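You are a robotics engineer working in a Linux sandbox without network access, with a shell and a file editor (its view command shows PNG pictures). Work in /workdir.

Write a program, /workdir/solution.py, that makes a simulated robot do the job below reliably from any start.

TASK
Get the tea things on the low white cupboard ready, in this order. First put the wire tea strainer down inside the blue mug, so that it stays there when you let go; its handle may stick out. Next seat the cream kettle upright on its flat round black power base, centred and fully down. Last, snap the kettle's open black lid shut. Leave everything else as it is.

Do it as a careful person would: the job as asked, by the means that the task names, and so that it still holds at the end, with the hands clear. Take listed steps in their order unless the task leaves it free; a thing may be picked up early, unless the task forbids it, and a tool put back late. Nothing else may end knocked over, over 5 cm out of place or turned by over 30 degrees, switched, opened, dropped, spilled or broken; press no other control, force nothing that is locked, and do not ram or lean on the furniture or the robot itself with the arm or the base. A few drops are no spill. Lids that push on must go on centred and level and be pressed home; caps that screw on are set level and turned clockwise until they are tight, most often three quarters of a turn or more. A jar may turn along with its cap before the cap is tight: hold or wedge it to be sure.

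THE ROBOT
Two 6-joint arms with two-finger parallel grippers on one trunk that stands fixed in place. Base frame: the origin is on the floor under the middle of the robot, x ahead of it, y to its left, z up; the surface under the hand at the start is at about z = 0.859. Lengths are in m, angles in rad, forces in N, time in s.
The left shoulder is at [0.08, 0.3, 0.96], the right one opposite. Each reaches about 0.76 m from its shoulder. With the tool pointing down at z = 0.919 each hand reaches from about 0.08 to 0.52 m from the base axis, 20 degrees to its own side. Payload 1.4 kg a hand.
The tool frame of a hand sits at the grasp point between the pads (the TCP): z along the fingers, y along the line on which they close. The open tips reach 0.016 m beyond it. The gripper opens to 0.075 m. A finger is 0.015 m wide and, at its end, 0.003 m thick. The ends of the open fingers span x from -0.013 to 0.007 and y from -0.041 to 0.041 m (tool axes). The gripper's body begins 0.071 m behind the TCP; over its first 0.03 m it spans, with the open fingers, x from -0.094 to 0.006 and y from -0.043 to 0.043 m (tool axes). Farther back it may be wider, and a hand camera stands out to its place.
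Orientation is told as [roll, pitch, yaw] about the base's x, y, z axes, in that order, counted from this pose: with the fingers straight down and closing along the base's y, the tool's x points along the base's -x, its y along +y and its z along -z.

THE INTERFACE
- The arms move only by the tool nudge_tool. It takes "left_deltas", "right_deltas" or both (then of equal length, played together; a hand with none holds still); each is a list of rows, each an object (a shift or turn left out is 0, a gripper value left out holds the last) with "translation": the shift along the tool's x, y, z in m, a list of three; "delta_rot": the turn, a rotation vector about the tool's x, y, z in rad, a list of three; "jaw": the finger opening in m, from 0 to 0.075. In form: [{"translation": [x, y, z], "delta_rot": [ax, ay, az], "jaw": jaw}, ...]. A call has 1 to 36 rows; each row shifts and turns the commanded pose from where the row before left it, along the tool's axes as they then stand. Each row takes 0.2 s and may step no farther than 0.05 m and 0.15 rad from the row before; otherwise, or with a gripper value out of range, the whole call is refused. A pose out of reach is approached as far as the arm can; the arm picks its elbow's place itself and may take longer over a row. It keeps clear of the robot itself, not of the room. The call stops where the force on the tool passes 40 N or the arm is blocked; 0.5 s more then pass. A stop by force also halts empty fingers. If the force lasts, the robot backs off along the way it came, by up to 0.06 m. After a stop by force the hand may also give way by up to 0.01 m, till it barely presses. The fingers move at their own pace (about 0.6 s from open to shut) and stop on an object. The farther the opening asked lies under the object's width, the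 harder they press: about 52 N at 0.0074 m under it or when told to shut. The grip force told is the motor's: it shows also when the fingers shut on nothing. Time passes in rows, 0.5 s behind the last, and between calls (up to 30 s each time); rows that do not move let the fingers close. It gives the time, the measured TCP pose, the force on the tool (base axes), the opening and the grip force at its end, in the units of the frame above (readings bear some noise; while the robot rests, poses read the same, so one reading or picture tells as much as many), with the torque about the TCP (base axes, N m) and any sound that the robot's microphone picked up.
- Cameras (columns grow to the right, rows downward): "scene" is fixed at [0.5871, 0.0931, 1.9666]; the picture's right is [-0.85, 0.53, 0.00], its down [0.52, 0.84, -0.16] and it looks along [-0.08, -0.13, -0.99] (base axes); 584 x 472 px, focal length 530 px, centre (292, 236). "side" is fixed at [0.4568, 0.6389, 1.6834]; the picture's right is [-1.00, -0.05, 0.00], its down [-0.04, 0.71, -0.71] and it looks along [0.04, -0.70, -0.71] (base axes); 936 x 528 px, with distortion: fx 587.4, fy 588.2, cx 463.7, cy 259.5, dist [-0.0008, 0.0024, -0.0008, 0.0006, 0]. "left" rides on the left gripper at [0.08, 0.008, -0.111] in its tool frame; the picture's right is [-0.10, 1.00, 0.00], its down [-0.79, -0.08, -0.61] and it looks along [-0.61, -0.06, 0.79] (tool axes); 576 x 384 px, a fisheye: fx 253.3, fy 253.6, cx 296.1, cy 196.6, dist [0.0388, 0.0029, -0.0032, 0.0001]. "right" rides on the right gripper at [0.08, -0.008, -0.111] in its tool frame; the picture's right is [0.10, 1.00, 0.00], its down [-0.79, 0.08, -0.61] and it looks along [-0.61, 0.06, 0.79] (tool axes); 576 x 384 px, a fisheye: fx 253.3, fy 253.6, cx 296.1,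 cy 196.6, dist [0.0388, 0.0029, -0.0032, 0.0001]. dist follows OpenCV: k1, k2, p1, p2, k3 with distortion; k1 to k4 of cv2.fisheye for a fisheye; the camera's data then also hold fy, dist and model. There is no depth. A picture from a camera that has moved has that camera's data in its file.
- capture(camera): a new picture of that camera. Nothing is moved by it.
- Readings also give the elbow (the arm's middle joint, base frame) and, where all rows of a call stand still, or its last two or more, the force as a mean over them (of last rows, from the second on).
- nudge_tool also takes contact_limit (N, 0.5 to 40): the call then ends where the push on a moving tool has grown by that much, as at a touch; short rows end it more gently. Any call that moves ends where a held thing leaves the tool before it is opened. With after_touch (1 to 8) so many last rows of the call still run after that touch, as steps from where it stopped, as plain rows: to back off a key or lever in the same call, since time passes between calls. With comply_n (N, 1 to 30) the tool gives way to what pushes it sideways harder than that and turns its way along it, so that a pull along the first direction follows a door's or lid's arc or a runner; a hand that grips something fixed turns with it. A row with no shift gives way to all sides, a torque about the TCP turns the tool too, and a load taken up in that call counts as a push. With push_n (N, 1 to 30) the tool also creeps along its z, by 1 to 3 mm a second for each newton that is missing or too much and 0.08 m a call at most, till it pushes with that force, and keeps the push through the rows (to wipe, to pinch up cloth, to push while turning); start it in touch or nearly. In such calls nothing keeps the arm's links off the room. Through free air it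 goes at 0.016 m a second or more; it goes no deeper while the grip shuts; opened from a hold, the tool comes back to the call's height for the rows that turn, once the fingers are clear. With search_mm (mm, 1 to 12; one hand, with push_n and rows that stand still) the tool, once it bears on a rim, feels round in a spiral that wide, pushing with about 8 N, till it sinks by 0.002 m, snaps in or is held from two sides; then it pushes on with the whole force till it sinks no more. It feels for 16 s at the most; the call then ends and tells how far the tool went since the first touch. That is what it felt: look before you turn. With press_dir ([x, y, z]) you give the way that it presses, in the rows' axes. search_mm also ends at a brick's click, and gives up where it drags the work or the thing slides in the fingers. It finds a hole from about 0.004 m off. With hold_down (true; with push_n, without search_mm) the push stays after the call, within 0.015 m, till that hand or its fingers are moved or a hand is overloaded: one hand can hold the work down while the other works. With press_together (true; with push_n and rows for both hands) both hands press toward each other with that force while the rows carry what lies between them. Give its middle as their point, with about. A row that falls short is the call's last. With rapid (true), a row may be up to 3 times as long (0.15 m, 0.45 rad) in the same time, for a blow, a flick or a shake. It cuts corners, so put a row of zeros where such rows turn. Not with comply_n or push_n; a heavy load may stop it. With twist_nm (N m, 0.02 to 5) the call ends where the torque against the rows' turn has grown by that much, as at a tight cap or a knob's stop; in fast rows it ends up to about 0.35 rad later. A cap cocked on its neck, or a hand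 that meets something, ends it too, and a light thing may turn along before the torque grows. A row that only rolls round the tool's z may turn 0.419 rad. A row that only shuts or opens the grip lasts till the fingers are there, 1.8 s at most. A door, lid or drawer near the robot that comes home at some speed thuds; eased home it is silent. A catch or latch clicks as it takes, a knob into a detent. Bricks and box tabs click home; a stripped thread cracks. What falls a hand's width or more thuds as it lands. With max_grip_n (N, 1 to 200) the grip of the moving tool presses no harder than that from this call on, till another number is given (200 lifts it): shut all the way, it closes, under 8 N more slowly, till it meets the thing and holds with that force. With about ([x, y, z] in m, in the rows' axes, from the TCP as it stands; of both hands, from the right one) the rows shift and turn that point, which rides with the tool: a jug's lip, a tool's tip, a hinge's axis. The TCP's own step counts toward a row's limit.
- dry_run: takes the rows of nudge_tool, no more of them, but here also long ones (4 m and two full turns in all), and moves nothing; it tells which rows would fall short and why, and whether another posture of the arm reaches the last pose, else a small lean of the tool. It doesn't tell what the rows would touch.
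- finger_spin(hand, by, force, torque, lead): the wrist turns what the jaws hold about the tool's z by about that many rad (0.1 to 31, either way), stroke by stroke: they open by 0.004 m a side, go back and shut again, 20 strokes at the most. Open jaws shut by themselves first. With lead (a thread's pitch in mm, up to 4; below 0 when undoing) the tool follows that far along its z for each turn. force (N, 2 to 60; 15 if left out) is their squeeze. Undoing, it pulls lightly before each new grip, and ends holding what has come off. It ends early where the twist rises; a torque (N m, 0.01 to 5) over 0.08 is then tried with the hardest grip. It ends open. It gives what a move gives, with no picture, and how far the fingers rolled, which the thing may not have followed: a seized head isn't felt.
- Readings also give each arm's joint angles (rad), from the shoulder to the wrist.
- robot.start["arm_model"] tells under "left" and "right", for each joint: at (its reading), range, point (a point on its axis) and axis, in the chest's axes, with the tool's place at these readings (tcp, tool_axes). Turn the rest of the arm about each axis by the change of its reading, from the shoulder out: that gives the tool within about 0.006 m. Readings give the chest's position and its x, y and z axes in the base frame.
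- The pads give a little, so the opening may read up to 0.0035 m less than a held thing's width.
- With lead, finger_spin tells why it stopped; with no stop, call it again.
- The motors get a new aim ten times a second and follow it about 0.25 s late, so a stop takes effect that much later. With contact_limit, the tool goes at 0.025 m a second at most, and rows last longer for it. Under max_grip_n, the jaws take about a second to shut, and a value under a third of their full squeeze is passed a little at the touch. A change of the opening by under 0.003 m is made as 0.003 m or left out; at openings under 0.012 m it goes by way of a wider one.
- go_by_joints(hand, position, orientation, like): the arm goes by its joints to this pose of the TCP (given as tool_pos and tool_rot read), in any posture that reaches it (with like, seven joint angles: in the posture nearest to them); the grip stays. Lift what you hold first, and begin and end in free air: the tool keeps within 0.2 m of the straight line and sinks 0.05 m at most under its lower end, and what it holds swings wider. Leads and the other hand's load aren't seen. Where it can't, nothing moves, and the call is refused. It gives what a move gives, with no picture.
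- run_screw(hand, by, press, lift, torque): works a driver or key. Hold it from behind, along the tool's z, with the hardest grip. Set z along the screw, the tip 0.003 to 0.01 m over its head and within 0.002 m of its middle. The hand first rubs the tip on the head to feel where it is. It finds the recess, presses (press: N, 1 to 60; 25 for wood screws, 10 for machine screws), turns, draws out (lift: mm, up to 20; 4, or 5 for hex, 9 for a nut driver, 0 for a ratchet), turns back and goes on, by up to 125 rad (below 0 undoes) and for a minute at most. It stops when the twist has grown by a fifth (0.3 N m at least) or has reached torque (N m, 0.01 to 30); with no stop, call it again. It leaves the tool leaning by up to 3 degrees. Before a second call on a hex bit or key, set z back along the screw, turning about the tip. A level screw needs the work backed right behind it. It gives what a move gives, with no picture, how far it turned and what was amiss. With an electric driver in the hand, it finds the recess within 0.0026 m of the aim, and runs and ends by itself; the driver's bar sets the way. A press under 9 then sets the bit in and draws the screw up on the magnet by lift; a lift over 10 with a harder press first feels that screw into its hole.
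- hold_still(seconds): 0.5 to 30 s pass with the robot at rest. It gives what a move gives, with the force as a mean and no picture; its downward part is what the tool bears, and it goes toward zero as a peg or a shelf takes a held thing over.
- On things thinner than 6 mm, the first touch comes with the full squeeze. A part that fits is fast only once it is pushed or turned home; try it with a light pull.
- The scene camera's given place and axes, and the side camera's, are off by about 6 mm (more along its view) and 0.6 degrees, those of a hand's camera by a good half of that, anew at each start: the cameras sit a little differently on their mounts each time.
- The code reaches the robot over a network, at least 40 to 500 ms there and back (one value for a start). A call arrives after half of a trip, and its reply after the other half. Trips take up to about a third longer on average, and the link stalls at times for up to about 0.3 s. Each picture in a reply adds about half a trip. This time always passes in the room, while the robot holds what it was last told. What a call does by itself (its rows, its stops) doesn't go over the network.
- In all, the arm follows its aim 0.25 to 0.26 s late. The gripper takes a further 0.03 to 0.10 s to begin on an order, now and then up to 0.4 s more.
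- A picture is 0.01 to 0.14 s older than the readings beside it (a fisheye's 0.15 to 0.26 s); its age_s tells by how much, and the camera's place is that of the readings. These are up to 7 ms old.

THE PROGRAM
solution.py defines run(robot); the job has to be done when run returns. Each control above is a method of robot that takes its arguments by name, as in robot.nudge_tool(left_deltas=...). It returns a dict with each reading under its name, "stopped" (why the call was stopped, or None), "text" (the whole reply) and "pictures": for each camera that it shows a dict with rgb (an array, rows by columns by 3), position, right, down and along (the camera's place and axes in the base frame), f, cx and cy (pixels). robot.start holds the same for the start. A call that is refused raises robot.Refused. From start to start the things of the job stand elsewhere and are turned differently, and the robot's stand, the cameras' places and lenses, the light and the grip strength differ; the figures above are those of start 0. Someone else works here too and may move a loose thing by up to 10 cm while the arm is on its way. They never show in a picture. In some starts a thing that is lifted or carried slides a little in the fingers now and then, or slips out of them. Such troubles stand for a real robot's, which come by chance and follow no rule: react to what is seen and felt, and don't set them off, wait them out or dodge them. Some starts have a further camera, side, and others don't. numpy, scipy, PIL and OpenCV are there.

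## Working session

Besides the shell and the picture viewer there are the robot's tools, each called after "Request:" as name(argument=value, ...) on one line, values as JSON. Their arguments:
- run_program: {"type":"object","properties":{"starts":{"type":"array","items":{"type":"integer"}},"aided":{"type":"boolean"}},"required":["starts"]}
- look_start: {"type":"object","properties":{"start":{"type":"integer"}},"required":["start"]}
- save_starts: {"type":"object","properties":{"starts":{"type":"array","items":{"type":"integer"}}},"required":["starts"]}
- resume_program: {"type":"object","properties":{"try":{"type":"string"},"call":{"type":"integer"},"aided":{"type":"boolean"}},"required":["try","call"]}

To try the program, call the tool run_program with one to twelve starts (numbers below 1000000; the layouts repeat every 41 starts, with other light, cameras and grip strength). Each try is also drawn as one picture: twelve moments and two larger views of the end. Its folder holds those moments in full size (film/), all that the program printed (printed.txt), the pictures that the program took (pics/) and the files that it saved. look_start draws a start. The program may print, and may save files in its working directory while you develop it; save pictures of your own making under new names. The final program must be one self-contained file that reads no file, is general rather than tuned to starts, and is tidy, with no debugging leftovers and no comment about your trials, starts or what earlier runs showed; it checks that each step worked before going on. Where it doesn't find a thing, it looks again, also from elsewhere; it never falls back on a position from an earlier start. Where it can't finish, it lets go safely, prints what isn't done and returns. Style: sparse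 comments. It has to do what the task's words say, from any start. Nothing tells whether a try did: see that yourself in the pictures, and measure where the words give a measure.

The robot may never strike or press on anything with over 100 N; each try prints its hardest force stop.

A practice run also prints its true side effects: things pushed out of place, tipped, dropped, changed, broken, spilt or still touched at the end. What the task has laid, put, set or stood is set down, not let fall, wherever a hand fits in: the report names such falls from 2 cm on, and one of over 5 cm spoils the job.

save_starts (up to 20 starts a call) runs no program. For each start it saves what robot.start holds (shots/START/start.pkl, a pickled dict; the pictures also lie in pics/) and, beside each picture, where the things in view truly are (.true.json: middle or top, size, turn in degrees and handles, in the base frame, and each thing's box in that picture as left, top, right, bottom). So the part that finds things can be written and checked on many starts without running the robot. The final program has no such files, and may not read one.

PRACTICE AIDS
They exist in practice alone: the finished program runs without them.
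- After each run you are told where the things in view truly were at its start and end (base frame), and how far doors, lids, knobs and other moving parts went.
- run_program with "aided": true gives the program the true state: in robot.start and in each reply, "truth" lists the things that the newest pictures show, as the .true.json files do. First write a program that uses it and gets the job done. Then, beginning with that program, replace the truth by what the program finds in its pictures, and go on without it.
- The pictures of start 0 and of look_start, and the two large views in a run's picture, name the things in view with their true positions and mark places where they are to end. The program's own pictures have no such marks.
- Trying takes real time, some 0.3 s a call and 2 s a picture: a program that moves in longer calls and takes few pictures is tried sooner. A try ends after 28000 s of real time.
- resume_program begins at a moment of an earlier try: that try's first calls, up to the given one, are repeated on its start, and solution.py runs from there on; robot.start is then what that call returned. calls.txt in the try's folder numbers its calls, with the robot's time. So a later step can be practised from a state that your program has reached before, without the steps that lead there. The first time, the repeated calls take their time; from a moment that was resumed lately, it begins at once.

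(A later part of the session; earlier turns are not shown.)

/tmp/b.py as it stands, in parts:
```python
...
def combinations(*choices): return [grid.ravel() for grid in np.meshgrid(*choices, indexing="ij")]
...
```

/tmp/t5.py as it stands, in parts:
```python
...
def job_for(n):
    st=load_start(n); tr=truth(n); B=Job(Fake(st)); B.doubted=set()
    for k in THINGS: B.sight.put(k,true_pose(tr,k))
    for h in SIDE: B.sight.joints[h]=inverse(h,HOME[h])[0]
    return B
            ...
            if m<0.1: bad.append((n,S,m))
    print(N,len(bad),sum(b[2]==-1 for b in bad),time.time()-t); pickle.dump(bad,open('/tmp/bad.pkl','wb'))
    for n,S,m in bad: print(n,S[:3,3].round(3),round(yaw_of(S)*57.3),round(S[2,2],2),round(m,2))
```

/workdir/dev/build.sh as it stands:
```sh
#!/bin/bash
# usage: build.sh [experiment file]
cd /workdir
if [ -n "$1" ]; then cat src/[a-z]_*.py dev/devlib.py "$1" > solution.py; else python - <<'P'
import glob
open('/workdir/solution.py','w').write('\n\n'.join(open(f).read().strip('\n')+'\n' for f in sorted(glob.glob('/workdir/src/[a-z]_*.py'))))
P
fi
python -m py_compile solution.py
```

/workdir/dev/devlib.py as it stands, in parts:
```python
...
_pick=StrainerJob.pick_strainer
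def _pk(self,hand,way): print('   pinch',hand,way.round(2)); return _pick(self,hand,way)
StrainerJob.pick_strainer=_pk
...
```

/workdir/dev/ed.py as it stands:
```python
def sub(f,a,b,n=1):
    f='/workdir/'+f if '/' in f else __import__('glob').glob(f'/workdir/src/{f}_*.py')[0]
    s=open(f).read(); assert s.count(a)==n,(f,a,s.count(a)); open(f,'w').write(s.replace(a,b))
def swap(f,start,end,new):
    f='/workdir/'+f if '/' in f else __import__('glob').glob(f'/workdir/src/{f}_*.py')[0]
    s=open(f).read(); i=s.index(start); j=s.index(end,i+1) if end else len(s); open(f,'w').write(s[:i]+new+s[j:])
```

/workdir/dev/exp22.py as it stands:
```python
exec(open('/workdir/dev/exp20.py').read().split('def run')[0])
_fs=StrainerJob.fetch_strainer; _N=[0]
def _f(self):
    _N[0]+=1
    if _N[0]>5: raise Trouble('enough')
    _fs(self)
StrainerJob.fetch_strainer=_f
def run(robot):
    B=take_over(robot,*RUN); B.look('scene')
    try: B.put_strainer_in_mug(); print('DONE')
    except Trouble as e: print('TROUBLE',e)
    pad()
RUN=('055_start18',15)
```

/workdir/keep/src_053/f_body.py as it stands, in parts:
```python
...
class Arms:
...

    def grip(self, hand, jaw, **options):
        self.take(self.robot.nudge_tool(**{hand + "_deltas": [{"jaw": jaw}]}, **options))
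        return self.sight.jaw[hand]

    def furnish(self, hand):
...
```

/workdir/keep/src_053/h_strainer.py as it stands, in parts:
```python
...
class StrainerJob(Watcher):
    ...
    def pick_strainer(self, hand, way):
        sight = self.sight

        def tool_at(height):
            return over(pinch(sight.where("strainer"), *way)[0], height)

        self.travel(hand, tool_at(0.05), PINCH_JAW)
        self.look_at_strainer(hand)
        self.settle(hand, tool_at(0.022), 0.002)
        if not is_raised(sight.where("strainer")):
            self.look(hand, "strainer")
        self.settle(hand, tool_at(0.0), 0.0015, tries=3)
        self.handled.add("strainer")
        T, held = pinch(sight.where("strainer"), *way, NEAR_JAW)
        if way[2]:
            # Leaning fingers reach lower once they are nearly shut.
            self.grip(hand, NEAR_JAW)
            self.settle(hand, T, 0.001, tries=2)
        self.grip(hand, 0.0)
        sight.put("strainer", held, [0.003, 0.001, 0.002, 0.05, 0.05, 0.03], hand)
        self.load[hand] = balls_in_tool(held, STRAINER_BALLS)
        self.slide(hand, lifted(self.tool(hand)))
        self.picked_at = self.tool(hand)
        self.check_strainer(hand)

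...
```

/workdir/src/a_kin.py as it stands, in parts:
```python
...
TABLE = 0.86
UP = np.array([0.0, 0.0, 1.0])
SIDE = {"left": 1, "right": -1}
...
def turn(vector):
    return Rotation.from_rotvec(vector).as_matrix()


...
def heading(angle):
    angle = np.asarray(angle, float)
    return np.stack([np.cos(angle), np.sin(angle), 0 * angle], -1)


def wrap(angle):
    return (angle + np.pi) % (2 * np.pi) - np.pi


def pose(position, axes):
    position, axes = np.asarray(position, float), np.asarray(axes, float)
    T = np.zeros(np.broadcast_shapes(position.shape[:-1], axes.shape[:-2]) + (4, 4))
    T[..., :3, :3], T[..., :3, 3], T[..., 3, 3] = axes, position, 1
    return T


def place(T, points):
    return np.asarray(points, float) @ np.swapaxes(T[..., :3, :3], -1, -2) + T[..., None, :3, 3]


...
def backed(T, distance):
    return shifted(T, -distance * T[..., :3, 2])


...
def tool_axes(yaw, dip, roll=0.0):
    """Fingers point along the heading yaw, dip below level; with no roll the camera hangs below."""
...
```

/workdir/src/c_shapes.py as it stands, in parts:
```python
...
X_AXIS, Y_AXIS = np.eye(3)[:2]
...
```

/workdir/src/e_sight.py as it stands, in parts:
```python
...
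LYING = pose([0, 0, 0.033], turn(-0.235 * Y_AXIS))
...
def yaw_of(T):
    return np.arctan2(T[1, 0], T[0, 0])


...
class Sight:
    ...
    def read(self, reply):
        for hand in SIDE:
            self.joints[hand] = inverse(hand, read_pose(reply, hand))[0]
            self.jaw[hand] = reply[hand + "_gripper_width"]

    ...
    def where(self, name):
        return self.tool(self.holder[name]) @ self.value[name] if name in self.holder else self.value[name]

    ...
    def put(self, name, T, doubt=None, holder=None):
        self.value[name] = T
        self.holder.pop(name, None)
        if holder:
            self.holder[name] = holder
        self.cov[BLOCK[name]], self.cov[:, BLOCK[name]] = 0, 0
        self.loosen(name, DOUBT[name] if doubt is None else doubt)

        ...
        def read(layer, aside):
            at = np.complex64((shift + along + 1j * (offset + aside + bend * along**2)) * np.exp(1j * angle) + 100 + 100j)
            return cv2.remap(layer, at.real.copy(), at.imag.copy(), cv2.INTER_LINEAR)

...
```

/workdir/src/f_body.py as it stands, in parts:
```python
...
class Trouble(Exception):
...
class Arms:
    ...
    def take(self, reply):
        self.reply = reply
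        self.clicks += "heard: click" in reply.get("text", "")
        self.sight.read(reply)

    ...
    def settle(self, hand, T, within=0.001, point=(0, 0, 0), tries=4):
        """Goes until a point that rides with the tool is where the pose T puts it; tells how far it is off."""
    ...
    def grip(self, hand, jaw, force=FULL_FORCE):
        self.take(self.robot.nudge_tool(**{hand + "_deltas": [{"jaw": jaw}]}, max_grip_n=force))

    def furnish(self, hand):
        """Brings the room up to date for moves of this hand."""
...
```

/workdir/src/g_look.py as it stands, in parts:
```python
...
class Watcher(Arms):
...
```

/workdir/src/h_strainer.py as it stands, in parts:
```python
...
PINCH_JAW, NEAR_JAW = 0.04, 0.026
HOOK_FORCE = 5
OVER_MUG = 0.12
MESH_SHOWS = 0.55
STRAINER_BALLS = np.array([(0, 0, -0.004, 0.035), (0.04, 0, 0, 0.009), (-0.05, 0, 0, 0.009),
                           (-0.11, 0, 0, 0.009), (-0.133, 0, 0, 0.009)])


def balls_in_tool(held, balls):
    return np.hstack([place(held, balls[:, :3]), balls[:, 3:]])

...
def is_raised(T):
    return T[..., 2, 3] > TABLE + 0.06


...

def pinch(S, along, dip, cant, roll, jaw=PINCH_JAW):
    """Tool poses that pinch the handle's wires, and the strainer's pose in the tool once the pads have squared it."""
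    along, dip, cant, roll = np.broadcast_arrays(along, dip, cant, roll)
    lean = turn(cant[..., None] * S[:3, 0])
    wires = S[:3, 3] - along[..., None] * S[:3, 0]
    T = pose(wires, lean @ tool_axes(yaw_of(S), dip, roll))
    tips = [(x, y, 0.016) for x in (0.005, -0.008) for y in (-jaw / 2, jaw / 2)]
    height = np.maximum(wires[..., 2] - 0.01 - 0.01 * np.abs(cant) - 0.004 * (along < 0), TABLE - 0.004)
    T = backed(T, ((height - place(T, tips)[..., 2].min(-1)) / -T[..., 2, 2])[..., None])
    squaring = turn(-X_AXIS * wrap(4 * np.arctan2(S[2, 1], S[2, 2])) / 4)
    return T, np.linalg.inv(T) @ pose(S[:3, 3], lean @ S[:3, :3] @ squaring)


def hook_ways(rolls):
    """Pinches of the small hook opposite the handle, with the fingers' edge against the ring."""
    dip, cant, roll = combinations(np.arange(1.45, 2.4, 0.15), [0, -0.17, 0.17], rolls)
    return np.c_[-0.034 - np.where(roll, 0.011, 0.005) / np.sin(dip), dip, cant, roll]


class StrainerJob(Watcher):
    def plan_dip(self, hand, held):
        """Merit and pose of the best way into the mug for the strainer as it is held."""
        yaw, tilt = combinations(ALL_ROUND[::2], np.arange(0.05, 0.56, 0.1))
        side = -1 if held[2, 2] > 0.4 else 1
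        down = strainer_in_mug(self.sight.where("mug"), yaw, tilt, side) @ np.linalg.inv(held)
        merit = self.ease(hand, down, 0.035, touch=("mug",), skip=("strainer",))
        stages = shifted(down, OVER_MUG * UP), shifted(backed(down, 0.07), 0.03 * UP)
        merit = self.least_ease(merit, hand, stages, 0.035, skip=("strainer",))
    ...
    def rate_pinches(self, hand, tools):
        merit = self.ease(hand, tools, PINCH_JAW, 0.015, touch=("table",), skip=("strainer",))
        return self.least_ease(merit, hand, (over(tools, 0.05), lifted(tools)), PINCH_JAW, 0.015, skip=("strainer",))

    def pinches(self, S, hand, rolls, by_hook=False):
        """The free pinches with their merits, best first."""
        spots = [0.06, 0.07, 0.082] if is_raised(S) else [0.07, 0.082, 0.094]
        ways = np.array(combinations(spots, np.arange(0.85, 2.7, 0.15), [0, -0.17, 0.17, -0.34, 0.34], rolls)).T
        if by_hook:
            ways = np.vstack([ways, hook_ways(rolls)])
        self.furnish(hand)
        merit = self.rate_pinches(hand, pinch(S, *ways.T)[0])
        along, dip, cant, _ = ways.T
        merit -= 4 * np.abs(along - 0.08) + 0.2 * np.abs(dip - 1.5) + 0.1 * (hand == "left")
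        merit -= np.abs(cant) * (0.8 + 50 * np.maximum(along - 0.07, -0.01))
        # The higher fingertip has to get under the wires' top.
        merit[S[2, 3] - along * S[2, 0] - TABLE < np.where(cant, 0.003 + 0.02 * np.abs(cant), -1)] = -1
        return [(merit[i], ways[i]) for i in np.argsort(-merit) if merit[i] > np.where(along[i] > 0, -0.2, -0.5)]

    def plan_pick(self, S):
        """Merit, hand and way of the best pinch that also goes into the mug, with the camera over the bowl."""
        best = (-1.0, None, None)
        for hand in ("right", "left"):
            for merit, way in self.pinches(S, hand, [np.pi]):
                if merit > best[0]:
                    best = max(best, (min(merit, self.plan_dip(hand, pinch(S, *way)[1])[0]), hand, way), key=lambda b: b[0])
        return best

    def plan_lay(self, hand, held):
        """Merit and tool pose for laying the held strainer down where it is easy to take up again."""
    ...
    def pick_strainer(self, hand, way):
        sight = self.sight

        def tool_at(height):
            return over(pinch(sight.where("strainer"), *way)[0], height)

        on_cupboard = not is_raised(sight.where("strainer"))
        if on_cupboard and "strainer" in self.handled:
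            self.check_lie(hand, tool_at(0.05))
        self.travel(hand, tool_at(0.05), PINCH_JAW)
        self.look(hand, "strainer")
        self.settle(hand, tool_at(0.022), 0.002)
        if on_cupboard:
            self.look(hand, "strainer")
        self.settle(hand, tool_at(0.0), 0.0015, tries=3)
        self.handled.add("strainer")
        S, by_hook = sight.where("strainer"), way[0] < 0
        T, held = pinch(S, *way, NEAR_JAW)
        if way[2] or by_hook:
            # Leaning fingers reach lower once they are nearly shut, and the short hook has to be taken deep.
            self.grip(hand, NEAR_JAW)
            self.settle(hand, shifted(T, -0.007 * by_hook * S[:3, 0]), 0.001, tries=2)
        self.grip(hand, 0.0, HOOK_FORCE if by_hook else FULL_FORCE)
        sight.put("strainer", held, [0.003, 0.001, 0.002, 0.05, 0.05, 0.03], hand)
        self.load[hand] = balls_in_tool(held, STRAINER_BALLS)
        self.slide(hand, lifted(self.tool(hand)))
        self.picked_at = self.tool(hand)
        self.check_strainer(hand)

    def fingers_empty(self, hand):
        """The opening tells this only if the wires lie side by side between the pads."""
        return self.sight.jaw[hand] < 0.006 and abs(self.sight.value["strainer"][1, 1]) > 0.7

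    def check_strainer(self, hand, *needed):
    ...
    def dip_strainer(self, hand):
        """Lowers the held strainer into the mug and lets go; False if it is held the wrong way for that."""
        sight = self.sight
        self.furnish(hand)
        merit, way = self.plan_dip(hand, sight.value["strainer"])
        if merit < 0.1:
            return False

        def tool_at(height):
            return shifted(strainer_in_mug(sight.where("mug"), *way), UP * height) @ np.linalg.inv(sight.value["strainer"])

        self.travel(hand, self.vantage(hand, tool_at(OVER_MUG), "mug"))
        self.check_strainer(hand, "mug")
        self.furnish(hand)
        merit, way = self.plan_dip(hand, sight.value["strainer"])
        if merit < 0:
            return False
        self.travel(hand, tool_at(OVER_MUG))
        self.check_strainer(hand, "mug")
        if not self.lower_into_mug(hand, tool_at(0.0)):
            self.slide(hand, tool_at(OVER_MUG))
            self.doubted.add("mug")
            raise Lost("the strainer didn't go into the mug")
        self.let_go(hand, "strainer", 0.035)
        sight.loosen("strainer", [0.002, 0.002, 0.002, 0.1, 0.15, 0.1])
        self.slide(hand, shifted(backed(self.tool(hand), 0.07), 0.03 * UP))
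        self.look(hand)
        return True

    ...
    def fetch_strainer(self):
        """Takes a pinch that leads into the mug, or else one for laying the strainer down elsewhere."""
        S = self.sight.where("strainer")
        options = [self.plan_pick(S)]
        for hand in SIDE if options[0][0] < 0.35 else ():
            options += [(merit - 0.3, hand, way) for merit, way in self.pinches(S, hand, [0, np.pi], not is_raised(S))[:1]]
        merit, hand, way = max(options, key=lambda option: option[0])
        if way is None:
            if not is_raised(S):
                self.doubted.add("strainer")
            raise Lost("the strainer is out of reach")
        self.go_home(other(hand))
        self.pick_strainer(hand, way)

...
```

```bash
cd /workdir && export OMP_NUM_THREADS=1 && cp keep/src_053/f_body.py src/f_body.py && python - <<'P'
import sys; sys.path.insert(0,'dev')
from ed import *
sub('f','''    def grip(self, hand, jaw, **options):
        self.take(self.robot.nudge_tool(**{hand + "_deltas": [{"jaw": jaw}]}, **options))
        return self.sight.jaw[hand]
''','''    def grip(self, hand, jaw):
        self.take(self.robot.nudge_tool(**{hand + "_deltas": [{"jaw": jaw}]}))
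''')
sub('h','HOOK_FORCE = 5\n','')
swap('h','def hook_ways','class StrainerJob','')
sub('h',' - 0.004 * (along < 0)','')
sub('h','''(-0.11, 0, 0, 0.009), (-0.133, 0, 0, 0.009)])
''','''(-0.11, 0, 0, 0.009), (-0.133, 0, 0, 0.009)])
# Where to pinch, each with its x along the wire: the handle, the small hook opposite, and spots round the rim.
HANDLE, HOOK = np.eye(4), pose(0.045 * X_AXIS, np.eye(3))
RIM = [pose(0.0335 * heading(a), turn(UP * (a - np.sign(a) * np.pi / 2))) for a in (-1.6, -1.1, -0.6, 0.6, 1.1, 1.6)]
''')
swap('h','def pinch(','class StrainerJob','''def pinch(S, part, along, dip, cant, roll, jaw=PINCH_JAW):
    """Tool poses that pinch a part, and the strainer's pose in the tool once the pads have squared it."""
    along, dip, cant, roll = np.broadcast_arrays(along, dip, cant, roll)
    P = S @ part
    lean = turn(cant[..., None] * P[:3, 0])
    wire = P[:3, 3] - along[..., None] * P[:3, 0]
    T = pose(wire, lean @ tool_axes(yaw_of(P), dip, roll))
    tips = [(x, y, 0.016) for x in (0.005, -0.008) for y in (-jaw / 2, jaw / 2)]
    height = np.maximum(wire[..., 2] - 0.01 - 0.01 * np.abs(cant), TABLE - 0.004)
    T = backed(T, ((height - place(T, tips)[..., 2].min(-1)) / -T[..., 2, 2])[..., None])
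    squaring = turn(-X_AXIS * wrap(4 * np.arctan2(P[2, 1], P[2, 2])) / 4)
    return T, np.linalg.inv(T) @ pose(P[:3, 3], lean @ P[:3, :3] @ squaring) @ np.linalg.inv(part)


''')
swap('h','    def pinches','    def plan_pick','''    def pinches(self, S, hand, rolls, part=HANDLE):
        """The free pinches with their merits, best first."""
        if part is HANDLE:
            spots = [0.06, 0.07, 0.082] if is_raised(S) else [0.07, 0.082, 0.094]
            ways = combinations(spots, np.arange(0.85, 2.7, 0.15), [0, -0.17, 0.17, -0.34, 0.34], rolls)
        else:
            ways = combinations(0.0, np.arange(1.45, 2.4, 0.15), 0.0, rolls)
        self.furnish(hand)
        merit = self.rate_pinches(hand, pinch(S, part, *ways)[0])
        along, dip, cant, roll = ways
        merit -= 4 * np.abs(along - 0.08) + 0.2 * np.abs(dip - 1.5) + 0.1 * (hand == "left")
        merit -= np.abs(cant) * (0.8 + 50 * (along - 0.07))
        # The higher fingertip has to get under the wires' top.
        merit[(cant != 0) & (S[2, 3] - along * S[2, 0] - TABLE < 0.003 + 0.02 * np.abs(cant))] = -1
        return [(merit[i], (part, along[i], dip[i], cant[i], roll[i])) for i in np.argsort(-merit) if merit[i] > -0.2]

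''')
swap('h','''        S, by_hook = ''','''        sight.put("strainer", held''','''        T, held = pinch(sight.where("strainer"), *way, NEAR_JAW)
        if way[3]:
            # Leaning fingers reach lower once they are nearly shut.
            self.grip(hand, NEAR_JAW)
            self.settle(hand, T, 0.001, tries=2)
        self.grip(hand, 0.0)
''')
sub('h','''        return self.sight.jaw[hand] < 0.006 and abs(self.sight.value["strainer"][1, 1]) > 0.7
''','''        held = self.sight.value["strainer"]
        return self.sight.jaw[hand] < 0.006 and abs(held[1, 1]) > 0.7 and abs(held[1, 3]) < 0.025
''')
sub('h','''        merit, way = self.plan_dip(hand, sight.value["strainer"])
        if merit < 0.1:
''','''        merit, way = self.plan_dip(hand, sight.value["strainer"])
        if merit < 0.1 or np.linalg.inv(sight.value["strainer"])[0, 3] > -0.025:
''')
sub('h','''        for hand in SIDE if options[0][0] < 0.35 else ():
            options += [(merit - 0.3, hand, way) for merit, way in self.pinches(S, hand, [0, np.pi], not is_raised(S))[:1]]
''','''        if options[0][0] < 0.35:
            parts = [HANDLE] if is_raised(S) else [HANDLE, *RIM] if S[2, 2] > 0.7 else [HANDLE, HOOK]
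            options += [(merit - 0.3 - 0.2 * (part is not HANDLE), hand, way) for hand in SIDE for part in parts
                        for merit, way in self.pinches(S, hand, [0, np.pi], part)[:1]]
''')
sub('dev/devlib.py',"print('   pinch',hand,way.round(2))","print('   pinch',hand,*([] if way[0] is HANDLE else ['part',way[0][:2,3]]),np.round(way[1:],2))")
sub('dev/exp22.py',"def run(robot):","""_fi=Watcher.find; _M=[0]
def _fd(self,*n):
    try: _fi(self,*n)
    except Lost:
        _M[0]+=1
        if _M[0]>1: raise Trouble('not found twice')
        raise
Watcher.find=_fd
def run(robot):""")
s=open('dev/exp22.py').read(); lim=s[s.index('_fs='):s.index('def run(robot):')]
t=open('dev/exp19.py').read()
if '_fs=' not in t: open('dev/exp19.py','w').write(t.replace('def run(robot):',lim.replace('>5','>8')+'def run(robot):'))
P
cat > /tmp/t7.py <<'P'
import sys,re; sys.path[:0]=['/workdir/dev','/tmp']
from t5 import *
bad=pickle.load(open('/tmp/bad.pkl','rb'))+[(18,pose([0.539,-0.119,0.893],turn(UP*-2.445)@LYING[:3,:3]),0)]
for n,S,m in bad:
    B=job_for(n); B.sight.put('strainer',S)
    o=[(me,h,w) for h in SIDE for p in (RIM if S[2,2]>0.7 else [HOOK]) for me,w in B.pinches(S,h,[0,np.pi],p)[:1]]
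    b=max(o,key=lambda x:x[0]) if o else None
    print(n,S[:2,3].round(2),round(yaw_of(S)*57.3),round(S[2,2],1),round(m,2),'|',b and (round(float(b[0]),2),b[1],b[2][0][:2,3].round(3).tolist(),np.round(b[2][2:],2).tolist(),round(float(B.plan_lay(b[1],pinch(S,*b[2])[1])[0]),2)))
P
python /tmp/t7.py; dev/build.sh dev/exp22.py
```

```text
0 [ 0.67 -0.1 ] 113 0.3 -1 | None
0 [ 0.71 -0.16] 114 1.0 -1 | None
0 [ 0.72 -0.15] 109 0.3 -1 | None
1 [ 0.47 -0.17] -130 -1.0 -1 | (0.62, 'right', [0.045, 0.0], [1.75, 0.0, 3.14], 0.91)
2 [ 0.53 -0.12] -166 -1.0 -1 | (0.63, 'right', [0.045, 0.0], [1.75, 0.0, 3.14], 0.88)
2 [ 0.54 -0.15] 144 1.0 -0.19 | (0.6, 'right', [-0.001, 0.033], [1.9, 0.0, 3.14], 0.92)
3 [ 0.49 -0.11] 140 1.0 -0.09 | (0.6, 'right', [-0.001, 0.033], [1.9, 0.0, 3.14], 0.88)
4 [ 0.46 -0.18] -114 1.0 -0.06 | (0.66, 'right', [0.015, -0.03], [1.6, 0.0, 3.14], 0.81)
4 [ 0.48 -0.2 ] -101 1.0 -0.12 | (0.63, 'right', [-0.001, -0.033], [1.75, 0.0, 3.14], 0.84)
6 [ 0.72 -0.27] -9 1.0 -1 | None
6 [ 0.5  -0.28] -175 -1.0 -0.08 | (0.65, 'right', [0.045, 0.0], [1.6, 0.0, 3.14], 0.94)
6 [ 0.68 -0.09] -87 1.0 -1 | None
7 [ 0.52 -0.14] 147 1.0 -1 | (0.52, 'right', [0.028, -0.019], [2.05, 0.0, 3.14], 0.92)
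7 [ 0.5  -0.12] 147 1.0 -1 | (0.6, 'right', [0.015, -0.03], [1.9, 0.0, 3.14], 0.89)
9 [ 0.53 -0.15] -54 0.3 0.09 | None
9 [ 0.44 -0.17] 70 1.0 -0.11 | (0.67, 'right', [0.028, 0.019], [1.45, 0.0, 0.0], 0.9)
10 [ 0.53 -0.22] -117 1.0 -1 | (0.6, 'right', [-0.001, -0.033], [1.9, 0.0, 3.14], 0.86)
11 [ 0.62 -0.09] -97 -1.0 -1 | None
13 [ 0.5  -0.36] 99 1.0 -0.02 | (0.63, 'right', [-0.001, 0.033], [1.75, 0.0, 0.0], 0.81)
17 [ 0.49 -0.11] -156 1.0 -1 | (0.6, 'right', [0.028, 0.019], [1.9, 0.0, 3.14], 0.94)
17 [ 0.53 -0.12] -150 1.0 -1 | (0.6, 'right', [0.028, -0.019], [1.9, 0.0, 0.0], 0.55)
18 [ 0.48 -0.16] -163 1.0 -1 | (0.63, 'right', [-0.001, -0.033], [1.75, 0.0, 3.14], 0.94)
19 [ 0.39 -0.13] 154 1.0 -1 | (0.67, 'right', [0.028, 0.019], [1.45, 0.0, 0.0], 0.89)
18 [ 0.54 -0.12] -140 1.0 0 | (0.54, 'right', [-0.001, -0.033], [2.2, 0.0, 3.14], 0.8)
```

Request:
resume_program(try="055_start18", call=44, aided=true)

```text
start 18: the program ran to its end; ended at 248 s after 68 calls; force stops 0; side effects: none; picture: runs/060_start18/film.png
truly, at the start (base frame, m): tea strainer middle [0.44, -0.18, 0.884], turned -90.0 degrees; mug top [0.579, -0.184, 0.867], turned 48.0 degrees; kettle middle [0.527, 0.043, 0.958], turned 11.0 degrees; kettle base top [0.672, 0.129, 0.877], turned -83.0 degrees; kettle lid middle [0.548, 0.048, 1.116], turned to 81.9 degrees (shut 0.0, open 82.0); blender speed dial middle [0.477, -0.34, 0.945], turned to 0.0 degrees (shut 0.0, open 120.0); right cupboard door middle [0.367, -0.294, 0.67], turned to 0.0 degrees (shut 0.0, open 108.0); left cupboard door middle [0.367, 0.154, 0.67], turned to 0.0 degrees (shut 0.0, open 108.0); blender middle [0.57, -0.34, 0.935], turned -90.0 degrees; mug middle [0.591, -0.171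, 0.907], turned 48.0 degrees; kettle base middle [0.672, 0.129, 0.871], turned -83.0 degrees; blender jug middle [0.57, -0.365, 1.113], turned -90.0 degrees; kettle switch middle [0.569, -0.047, 0.882], turned to -0.0 degrees (shut 0.0, open 14.0); blender lid middle [0.57, -0.34, 1.222], turned -90.0 degrees
truly, at the end (base frame, m): tea strainer middle [0.598, -0.181, 0.952], turned -163.0 degrees; mug top [0.582, -0.185, 0.867], turned 51.0 degrees; kettle middle [0.527, 0.043, 0.958], turned 11.0 degrees; kettle base top [0.672, 0.129, 0.877], turned -83.0 degrees; kettle lid middle [0.548, 0.048, 1.116], turned to 81.9 degrees (shut 0.0, open 82.0); blender speed dial middle [0.477, -0.34, 0.945], turned to 0.0 degrees (shut 0.0, open 120.0); blender jug middle [0.57, -0.365, 1.113], turned -90.0 degrees; blender lid middle [0.57, -0.34, 1.222], turned -90.0 degrees; blender middle [0.57, -0.34, 0.935], turned -90.0 degrees; mug middle [0.593, -0.172, 0.907], turned 51.0 degrees
truly, parts that move: kettle lid turns from 0 (shut) to 82 (open) degrees: 81.9 at the start, 81.9 to 81.9 on the way, 81.9 at the end; blender speed dial turns from 0 (shut) to 120 (open) degrees: 0 at the start, 0 to 0 on the way, 0 at the end; right cupboard door turns from 0 (shut) to 108 (open) degrees: 0 at the start, 0 to 0 on the way, 0 at the end; left cupboard door turns from 0 (shut) to 108 (open) degrees: 0 at the start, 0 to 0 on the way, 0 at the end; kettle switch turns from 0 (shut) to 14 (open) degrees: -0 at the start, -0 to -0 on the way, -0 at the end
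                                                                                                                                                                                                                                                                                                                                                                                                                                                                                                                                                                                                                                                                                                                                                                                                                                                                                                                                                                                                                                                                                                                                                                                                                                                                                                                                                                                                                                                                                                                                                                                                                                                                                                                                                                                                                                                                                                                                                                                                                                                                                                                                                                                                                                                                                                                                                                                                                                                                                                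                                                                                                  .
```

```bash
cd /workdir && d=$(ls runs | tail -1); echo $d; grep -av '^ *\.*$' runs/$d/printed.txt | cut -c1-120 | head -40
```

```text
060_start18
1 t112 s run st50/2
2 t119 s strainer_is_in 
  note TRUE judged False [-0.01   0.094  0.024] -140.0 3
   pinch right part [ 0.015 -0.03 ] [0.   2.05 0.   3.14]
3 t134 r check_lie ba96/4
4 t138 r pick_strainer ba94/3
5 t144 r pick_strainer 
6 t151 r pick_strainer ba98/4 st72/8 j3.8 in[  3 -33  11]
7 t167 s strainer_is_in  DOUBT strainer
  note TRUE judged False [-0.129 -0.002  0.024] -123.0 3
8 t167 s find  DOUBT strainer
9 t167 s find 
   pinch right [0.08 1.75 0.   3.14]
10 t190 r check_lie 
11 t195 r pick_strainer 
12 t200 r pick_strainer 
13 t207 r pick_strainer st89/6 j17.0 in[ 75   0 -28]
14 t220 r dip_strainer st98/6 j17.0 in[ 75  -1 -29]
15 t224 r dip_strainer st97/6 j17.0 in[ 74  -1 -29]
16 t240 r dip_strainer ba100/4
17 t246 s strainer_is_in 
  note TRUE judged True [0.016 0.004 0.092] -163.0 77
DONE
```

```bash
cd /workdir && cp -r src keep/src_060 && dev/build.sh dev/exp19.py
```

```text
(no output)
```

Request:
run_program(starts=[9,13,17,19,20,21], aided=true)

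```text
start 9: the program ran to its end; ended at 467 s after 135 calls; force stops 0; side effects: kettle base was pushed out of place; picture: runs/061_start9/film.png
truly, at the start (base frame, m): tea strainer middle [0.365, -0.188, 0.884], turned -86.0 degrees; mug top [0.556, -0.069, 0.867], turned -12.0 degrees; kettle middle [0.469, 0.07, 0.958], turned -180.0 degrees; kettle base top [0.563, 0.301, 0.877], turned -129.0 degrees; kettle lid middle [0.447, 0.069, 1.116], turned to 81.9 degrees (shut 0.0, open 82.0); kettle switch middle [0.445, 0.167, 0.882], turned to -0.0 degrees (shut 0.0, open 14.0); blender speed dial middle [0.427, -0.29, 0.945], turned to 0.0 degrees (shut 0.0, open 120.0); kettle base middle [0.563, 0.301, 0.871], turned -129.0 degrees; right cupboard door middle [0.317, -0.244, 0.67], turned to 0.0 degrees (shut 0.0, open 108.0); blender middle [0.52, -0.29, 0.935], turned -90.0 degrees; left cupboard door middle [0.317, 0.204, 0.67], turned to 0.0 degrees (shut 0.0, open 108.0); blender jug middle [0.52, -0.315, 1.113], turned -90.0 degrees; mug middle [0.574, -0.073, 0.907], turned -12.0 degrees; kettle base cord middle [0.719, 0.143, 0.889]; blender lid middle [0.52, -0.29, 1.222], turned -90.0 degrees; blender cord middle [0.712, -0.19, 0.889]
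truly, at the end (base frame, m): tea strainer middle [0.408, 0.224, 0.884], turned -162.0 degrees; mug top [0.567, -0.086, 0.867], turned -12.0 degrees; kettle middle [0.504, 0.158, 0.958], turned 138.0 degrees; kettle base top [0.607, 0.328, 0.877], turned -126.0 degrees; kettle lid middle [0.524, 0.138, 1.062], turned to 2.9 degrees (shut 0.0, open 82.0); blender jug middle [0.52, -0.315, 1.113], turned -90.0 degrees; blender speed dial middle [0.427, -0.29, 0.945], turned to 0.0 degrees (shut 0.0, open 120.0); blender lid middle [0.52, -0.29, 1.222], turned -90.0 degrees; blender middle [0.52, -0.29, 0.935], turned -90.0 degrees; kettle switch middle [0.55, 0.245, 0.882], turned to 0.0 degrees (shut 0.0, open 14.0); kettle base middle [0.607, 0.328, 0.871], turned -126.0 degrees
truly, parts that move: kettle lid turns from 0 (shut) to 82 (open) degrees: 81.9 at the start, 2.9 to 81.9 on the way, 2.9 at the end; kettle switch turns from 0 (shut) to 14 (open) degrees: -0 at the start, -0 to -0 on the way, 0 at the end; blender speed dial turns from 0 (shut) to 120 (open) degrees: 0 at the start, 0 to 0 on the way, 0 at the end; right cupboard door turns from 0 (shut) to 108 (open) degrees: 0 at the start, 0 to 0 on the way, 0 at the end; left cupboard door turns from 0 (shut) to 108 (open) degrees: 0 at the start, 0 to 0 on the way, 0 at the end
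                                                                                                                                                                                                                                                                                                                                                                                                                                                                                                                                                                                                                                                                                                                                                                                                                                                                                                                                                                                                                                                                                                                                                                                                                                                                                                                                                                                                                                                                                                                                                                                                                                                                                                                                                                                                                                                                                                                                                                                                                                                                                                                                                                                                                                                                                                                                                                                                                                                                                                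                                                                                                  .

start 13: the program ran to its end; ended at 372 s after 152 calls; force stops 0; side effects: none; picture: runs/061_start13/film.png
truly, at the start (base frame, m): tea strainer middle [0.469, -0.296, 0.884], turned -77.0 degrees; mug top [0.598, -0.23, 0.867], turned 94.0 degrees; kettle middle [0.568, -0.031, 0.958], turned 180.0 degrees; kettle base top [0.725, 0.082, 0.877], turned 161.0 degrees; kettle lid middle [0.546, -0.031, 1.116], turned to 82.0 degrees (shut 0.0, open 82.0); kettle switch middle [0.544, 0.066, 0.882], turned to 0.0 degrees (shut 0.0, open 14.0); blender speed dial middle [0.527, -0.39, 0.945], turned to 0.0 degrees (shut 0.0, open 120.0); left cupboard door middle [0.417, 0.104, 0.67], turned to 0.0 degrees (shut 0.0, open 108.0); right cupboard door middle [0.417, -0.344, 0.67], turned to 0.0 degrees (shut 0.0, open 108.0); blender middle [0.62, -0.39, 0.935], turned -90.0 degrees; blender drive middle [0.62, -0.39, 1.006], turned to 0.0 degrees (shut 0.0, open 180.0); kettle base middle [0.725, 0.082, 0.871], turned 161.0 degrees; blender jug middle [0.62, -0.415, 1.113], turned -90.0 degrees; mug middle [0.597, -0.212, 0.907], turned 94.0 degrees
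truly, at the end (base frame, m): tea strainer middle [0.62, -0.235, 0.949], turned -177.0 degrees; mug top [0.599, -0.231, 0.867], turned 94.0 degrees; kettle middle [0.568, -0.031, 0.958], turned 180.0 degrees; kettle base top [0.725, 0.082, 0.877], turned 161.0 degrees; kettle lid middle [0.546, -0.031, 1.116], turned to 82.0 degrees (shut 0.0, open 82.0); blender speed dial middle [0.527, -0.39, 0.945], turned to 0.0 degrees (shut 0.0, open 120.0); blender jug middle [0.62, -0.415, 1.113], turned -90.0 degrees; blender lid middle [0.62, -0.39, 1.222], turned -90.0 degrees; blender drive middle [0.62, -0.39, 1.006], turned to -0.0 degrees (shut 0.0, open 180.0); blender middle [0.62, -0.39, 0.935], turned -90.0 degrees; mug middle [0.598, -0.213, 0.907], turned 94.0 degrees
truly, parts that move: kettle lid turns from 0 (shut) to 82 (open) degrees: 82 at the start, 82 to 82 on the way, 82 at the end; kettle switch turns from 0 (shut) to 14 (open) degrees: 0 at the start, 0 to 0 on the way, 0 at the end; blender speed dial turns from 0 (shut) to 120 (open) degrees: 0 at the start, 0 to 0 on the way, 0 at the end; left cupboard door turns from 0 (shut) to 108 (open) degrees: 0 at the start, 0 to 0 on the way, 0 at the end; right cupboard door turns from 0 (shut) to 108 (open) degrees: 0 at the start, 0 to 0 on the way, 0 at the end; blender drive turns from 0 (shut) to 180 (open) degrees: 0 at the start, 0 to 0 on the way, -0 at the end
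                                                                                                                                                                                                                                                                                                                                                                                                                                                                                                                                                                                                                                                                                                                                                                                                                                                                                                                                                                                                                                                                                                                                                                                                                                                                                                                                                                                                                                                                                                                                                                                                                                                                                                                                                                                                                                                                                                                                                                                                                                                                                                                                                                                                                                                                                                                                                                                                                                                                                                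                                                                                                  .

start 17: the program ran to its end; ended at 251 s after 56 calls; force stops 0; side effects: none; picture: runs/061_start17/film.png
truly, at the start (base frame, m): tea strainer middle [0.421, -0.186, 0.884], turned 80.0 degrees; mug top [0.606, -0.144, 0.867], turned -123.0 degrees; kettle middle [0.519, 0.02, 0.958], turned -180.0 degrees; kettle base top [0.615, 0.273, 0.877], turned -127.0 degrees; kettle lid middle [0.497, 0.019, 1.116], turned to 81.9 degrees (shut 0.0, open 82.0); blender speed dial middle [0.477, -0.34, 0.945], turned to 0.0 degrees (shut 0.0, open 120.0); kettle switch middle [0.495, 0.117, 0.882], turned to -0.0 degrees (shut 0.0, open 14.0); kettle base middle [0.615, 0.273, 0.871], turned -127.0 degrees; right cupboard door middle [0.367, -0.294, 0.67], turned to 0.0 degrees (shut 0.0, open 108.0); left cupboard door middle [0.367, 0.154, 0.67], turned to 0.0 degrees (shut 0.0, open 108.0); blender middle [0.57, -0.34, 0.935], turned -90.0 degrees; mug middle [0.596, -0.159, 0.907], turned -123.0 degrees; blender jug middle [0.57, -0.365, 1.113], turned -90.0 degrees; kettle base cord middle [0.767, 0.106, 0.889]; blender lid middle [0.57, -0.34, 1.222], turned -90.0 degrees
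truly, at the end (base frame, m): tea strainer middle [0.54, -0.19, 0.925], turned -177.0 degrees; mug top [0.606, -0.144, 0.867], turned -123.0 degrees; kettle middle [0.519, 0.02, 0.958], turned -180.0 degrees; kettle base top [0.615, 0.273, 0.877], turned -127.0 degrees; kettle lid middle [0.497, 0.019, 1.116], turned to 81.9 degrees (shut 0.0, open 82.0); blender speed dial middle [0.477, -0.34, 0.945], turned to 0.0 degrees (shut 0.0, open 120.0); blender jug middle [0.57, -0.365, 1.113], turned -90.0 degrees; blender lid middle [0.57, -0.34, 1.222], turned -90.0 degrees; blender middle [0.57, -0.34, 0.935], turned -90.0 degrees; kettle switch middle [0.495, 0.117, 0.882], turned to -0.0 degrees (shut 0.0, open 14.0); kettle base middle [0.615, 0.273, 0.871], turned -127.0 degrees
truly, parts that move: kettle lid turns from 0 (shut) to 82 (open) degrees: 81.9 at the start, 81.9 to 81.9 on the way, 81.9 at the end; blender speed dial turns from 0 (shut) to 120 (open) degrees: 0 at the start, 0 to 0 on the way, 0 at the end; kettle switch turns from 0 (shut) to 14 (open) degrees: -0 at the start, -0 to -0 on the way, -0 at the end; right cupboard door turns from 0 (shut) to 108 (open) degrees: 0 at the start, 0 to 0 on the way, 0 at the end; left cupboard door turns from 0 (shut) to 108 (open) degrees: 0 at the start, 0 to 0 on the way, 0 at the end
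                                                                                                                                                                                                                                                                                                                                                                                                                                                                                                                                                                                                                                                                                                                                                                                                                                                                                                                                                                                                                                                                                                                                                                                                                                                                                                                                                                                                                                                                                                                                                                                                                                                                                                                                                                                                                                                                                                                                                                                                                                                                                                                                                                                                                                                                                                                                                                                                                                                                                                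                                                                                                  .

start 19: the program ran to its end; ended at 289 s after 130 calls; force stops 0; side effects: none; picture: runs/061_start19/film.png
truly, at the start (base frame, m): tea strainer middle [0.364, -0.14, 0.884], turned -99.0 degrees; mug top [0.508, -0.085, 0.867], turned -131.0 degrees; kettle middle [0.469, 0.07, 0.958], turned -180.0 degrees; kettle base top [0.584, 0.302, 0.877], turned -40.0 degrees; kettle lid middle [0.447, 0.069, 1.116], turned to 81.9 degrees (shut 0.0, open 82.0); blender speed dial middle [0.427, -0.29, 0.945], turned to 0.0 degrees (shut 0.0, open 120.0); kettle switch middle [0.445, 0.167, 0.882], turned to -0.0 degrees (shut 0.0, open 14.0); kettle base middle [0.584, 0.302, 0.871], turned -40.0 degrees; blender middle [0.52, -0.29, 0.935], turned -90.0 degrees; right cupboard door middle [0.317, -0.244, 0.67], turned to 0.0 degrees (shut 0.0, open 108.0); blender drive middle [0.52, -0.29, 1.006], turned to 0.0 degrees (shut 0.0, open 180.0); left cupboard door middle [0.317, 0.204, 0.67], turned to 0.0 degrees (shut 0.0, open 108.0); mug middle [0.496, -0.099, 0.907], turned -131.0 degrees; blender jug middle [0.52, -0.315, 1.113], turned -90.0 degrees; kettle base cord middle [0.72, 0.238, 0.91]; blender lid middle [0.52, -0.29, 1.222], turned -90.0 degrees
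truly, at the end (base frame, m): tea strainer middle [0.526, -0.076, 0.957], turned -153.0 degrees; mug top [0.511, -0.083, 0.867], turned -131.0 degrees; kettle middle [0.469, 0.07, 0.958], turned -180.0 degrees; kettle base top [0.584, 0.302, 0.877], turned -40.0 degrees; kettle lid middle [0.447, 0.069, 1.116], turned to 81.9 degrees (shut 0.0, open 82.0); blender jug middle [0.52, -0.315, 1.113], turned -90.0 degrees; blender speed dial middle [0.427, -0.29, 0.945], turned to 0.0 degrees (shut 0.0, open 120.0); blender lid middle [0.52, -0.29, 1.222], turned -90.0 degrees; blender drive middle [0.52, -0.29, 1.006], turned to 0.0 degrees (shut 0.0, open 180.0); blender middle [0.52, -0.29, 0.935], turned -90.0 degrees; kettle switch middle [0.445, 0.167, 0.882], turned to -0.0 degrees (shut 0.0, open 14.0); kettle base middle [0.584, 0.302, 0.871], turned -40.0 degrees
truly, parts that move: kettle lid turns from 0 (shut) to 82 (open) degrees: 81.9 at the start, 81.9 to 81.9 on the way, 81.9 at the end; blender speed dial turns from 0 (shut) to 120 (open) degrees: 0 at the start, 0 to 0 on the way, 0 at the end; kettle switch turns from 0 (shut) to 14 (open) degrees: -0 at the start, -0 to -0 on the way, -0 at the end; right cupboard door turns from 0 (shut) to 108 (open) degrees: 0 at the start, 0 to 0 on the way, 0 at the end; blender drive turns from 0 (shut) to 180 (open) degrees: 0 at the start, 0 to 0 on the way, 0 at the end; left cupboard door turns from 0 (shut) to 108 (open) degrees: 0 at the start, 0 to 0 on the way, 0 at the end
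                                                                                                                                                                                                                                                                                                                                                                                                                                                                                                                                                                                                                                                                                                                                                                                                                                                                                                                                                                                                                                                                                                                                                                                                                                                                                                                                                                                                                                                                                                                                                                                                                                                                                                                                                                                                                                                                                                                                                                                                                                                                                                                                                                                                                                                                                                                                                                                                                                                                                                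                                                                                                  .

start 20: the program ran to its end; ended at 197 s after 58 calls; force stops 0; side effects: none; picture: runs/061_start20/film.png
truly, at the start (base frame, m): tea strainer middle [0.406, -0.176, 0.884], turned 86.0 degrees; mug top [0.558, -0.135, 0.867], turned 8.0 degrees; kettle middle [0.517, 0.019, 0.958], turned 180.0 degrees; kettle base top [0.676, 0.133, 0.877], turned -116.0 degrees; kettle lid middle [0.495, 0.018, 1.116], turned to 82.0 degrees (shut 0.0, open 82.0); blender speed dial middle [0.477, -0.34, 0.945], turned to 0.0 degrees (shut 0.0, open 120.0); kettle switch middle [0.493, 0.115, 0.882], turned to -0.0 degrees (shut 0.0, open 14.0); right cupboard door middle [0.367, -0.294, 0.67], turned to 0.0 degrees (shut 0.0, open 108.0); left cupboard door middle [0.367, 0.154, 0.67], turned to 0.0 degrees (shut 0.0, open 108.0); blender middle [0.57, -0.34, 0.935], turned -90.0 degrees; mug middle [0.576, -0.132, 0.907], turned 8.0 degrees; kettle base middle [0.676, 0.133, 0.871], turned -116.0 degrees; blender jug middle [0.57, -0.365, 1.113], turned -90.0 degrees; blender lid middle [0.57, -0.34, 1.222], turned -90.0 degrees
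truly, at the end (base frame, m): tea strainer middle [0.622, -0.189, 0.884], turned -162.0 degrees; mug top [0.558, -0.135, 0.867], turned 8.0 degrees; kettle middle [0.517, 0.019, 0.958], turned 180.0 degrees; kettle base top [0.676, 0.133, 0.877], turned -116.0 degrees; kettle lid middle [0.495, 0.018, 1.116], turned to 82.0 degrees (shut 0.0, open 82.0); blender speed dial middle [0.477, -0.34, 0.945], turned to 0.0 degrees (shut 0.0, open 120.0); blender jug middle [0.57, -0.365, 1.113], turned -90.0 degrees; blender lid middle [0.57, -0.34, 1.222], turned -90.0 degrees; blender middle [0.57, -0.34, 0.935], turned -90.0 degrees; kettle switch middle [0.493, 0.115, 0.882], turned to -0.0 degrees (shut 0.0, open 14.0)
truly, parts that move: kettle lid turns from 0 (shut) to 82 (open) degrees: 82 at the start, 82 to 82 on the way, 82 at the end; blender speed dial turns from 0 (shut) to 120 (open) degrees: 0 at the start, 0 to 0 on the way, 0 at the end; kettle switch turns from 0 (shut) to 14 (open) degrees: -0 at the start, -0 to -0 on the way, -0 at the end; right cupboard door turns from 0 (shut) to 108 (open) degrees: 0 at the start, 0 to 0 on the way, 0 at the end; left cupboard door turns from 0 (shut) to 108 (open) degrees: 0 at the start, 0 to 0 on the way, 0 at the end; blender drive turns from 0 (shut) to 180 (open) degrees: 0 at the start, 0 to 0 on the way, 0 at the end
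                                                                                                                                                                                                                                                                                                                                                                                                                                                                                                                                                                                                                                                                                                                                                                                                                                                                                                                                                                                                                                                                                                                                                                                                                                                                                                                                                                                                                                                                                                                                                                                                                                                                                                                                                                                                                                                                                                                                                                                                                                                                                                                                                                                                                                                                                                                                                                                                                                                                                                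                                                                                                  .

start 21: the program ran to its end; ended at 469 s after 177 calls; force stops 0; side effects: mug was pushed out of place; picture: runs/061_start21/film.png
truly, at the start (base frame, m): tea strainer middle [0.39, -0.23, 0.884], turned -90.0 degrees; mug top [0.493, -0.168, 0.867], turned -100.0 degrees; kettle middle [0.467, -0.031, 0.958], turned -180.0 degrees; kettle base top [0.627, 0.084, 0.877], turned 176.0 degrees; kettle lid middle [0.445, -0.032, 1.116], turned to 82.0 degrees (shut 0.0, open 82.0); blender speed dial middle [0.427, -0.39, 0.945], turned to 0.0 degrees (shut 0.0, open 120.0); right cupboard door middle [0.317, -0.344, 0.67], turned to 0.0 degrees (shut 0.0, open 108.0); mug middle [0.49, -0.186, 0.907], turned -100.0 degrees; blender middle [0.52, -0.39, 0.935], turned -90.0 degrees; kettle switch middle [0.443, 0.065, 0.882], turned to 0.0 degrees (shut 0.0, open 14.0); left cupboard door middle [0.317, 0.104, 0.67], turned to 0.0 degrees (shut 0.0, open 108.0); blender jug middle [0.52, -0.415, 1.113], turned -90.0 degrees; kettle base middle [0.627, 0.084, 0.871], turned 176.0 degrees; blender lid middle [0.52, -0.39, 1.222], turned -90.0 degrees; blender cord middle [0.712, -0.29, 0.889]
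truly, at the end (base frame, m): tea strainer middle [0.486, -0.241, 0.954], turned -172.0 degrees; mug top [0.473, -0.243, 0.867], turned -90.0 degrees; kettle middle [0.493, 0.03, 0.958], turned 163.0 degrees; kettle base top [0.665, 0.111, 0.877], turned 167.0 degrees; kettle lid middle [0.471, 0.036, 1.116], turned to 82.0 degrees (shut 0.0, open 82.0); blender speed dial middle [0.427, -0.39, 0.945], turned to 0.0 degrees (shut 0.0, open 120.0); blender jug middle [0.52, -0.415, 1.113], turned -90.0 degrees; blender lid middle [0.52, -0.39, 1.222], turned -90.0 degrees; blender middle [0.52, -0.39, 0.935], turned -90.0 degrees; mug middle [0.473, -0.261, 0.907], turned -90.0 degrees; kettle switch middle [0.498, 0.13, 0.882], turned to 0.0 degrees (shut 0.0, open 14.0)
truly, parts that move: kettle lid turns from 0 (shut) to 82 (open) degrees: 82 at the start, 81.9 to 82 on the way, 82 at the end; blender speed dial turns from 0 (shut) to 120 (open) degrees: 0 at the start, 0 to 0 on the way, 0 at the end; right cupboard door turns from 0 (shut) to 108 (open) degrees: 0 at the start, 0 to 0 on the way, 0 at the end; kettle switch turns from 0 (shut) to 14 (open) degrees: 0 at the start, 0 to 0 on the way, 0 at the end; left cupboard door turns from 0 (shut) to 108 (open) degrees: 0 at the start, 0 to 0 on the way, 0 at the end
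                                                                                                                                                                                                                                                                                                                                                                                                                                                                                                                                                                                                                                                                                                                                                                                                                                                                                                                                                                                                                                                                                                                                                                                                                                                                                                                                                                                                                                                                                                                                                                                                                                                                                                                                                                                                                                                                                                                                                                                                                                                                                                                                                                                                                                                                                                                                                                                                                                                                                                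                                                                                                  .
```

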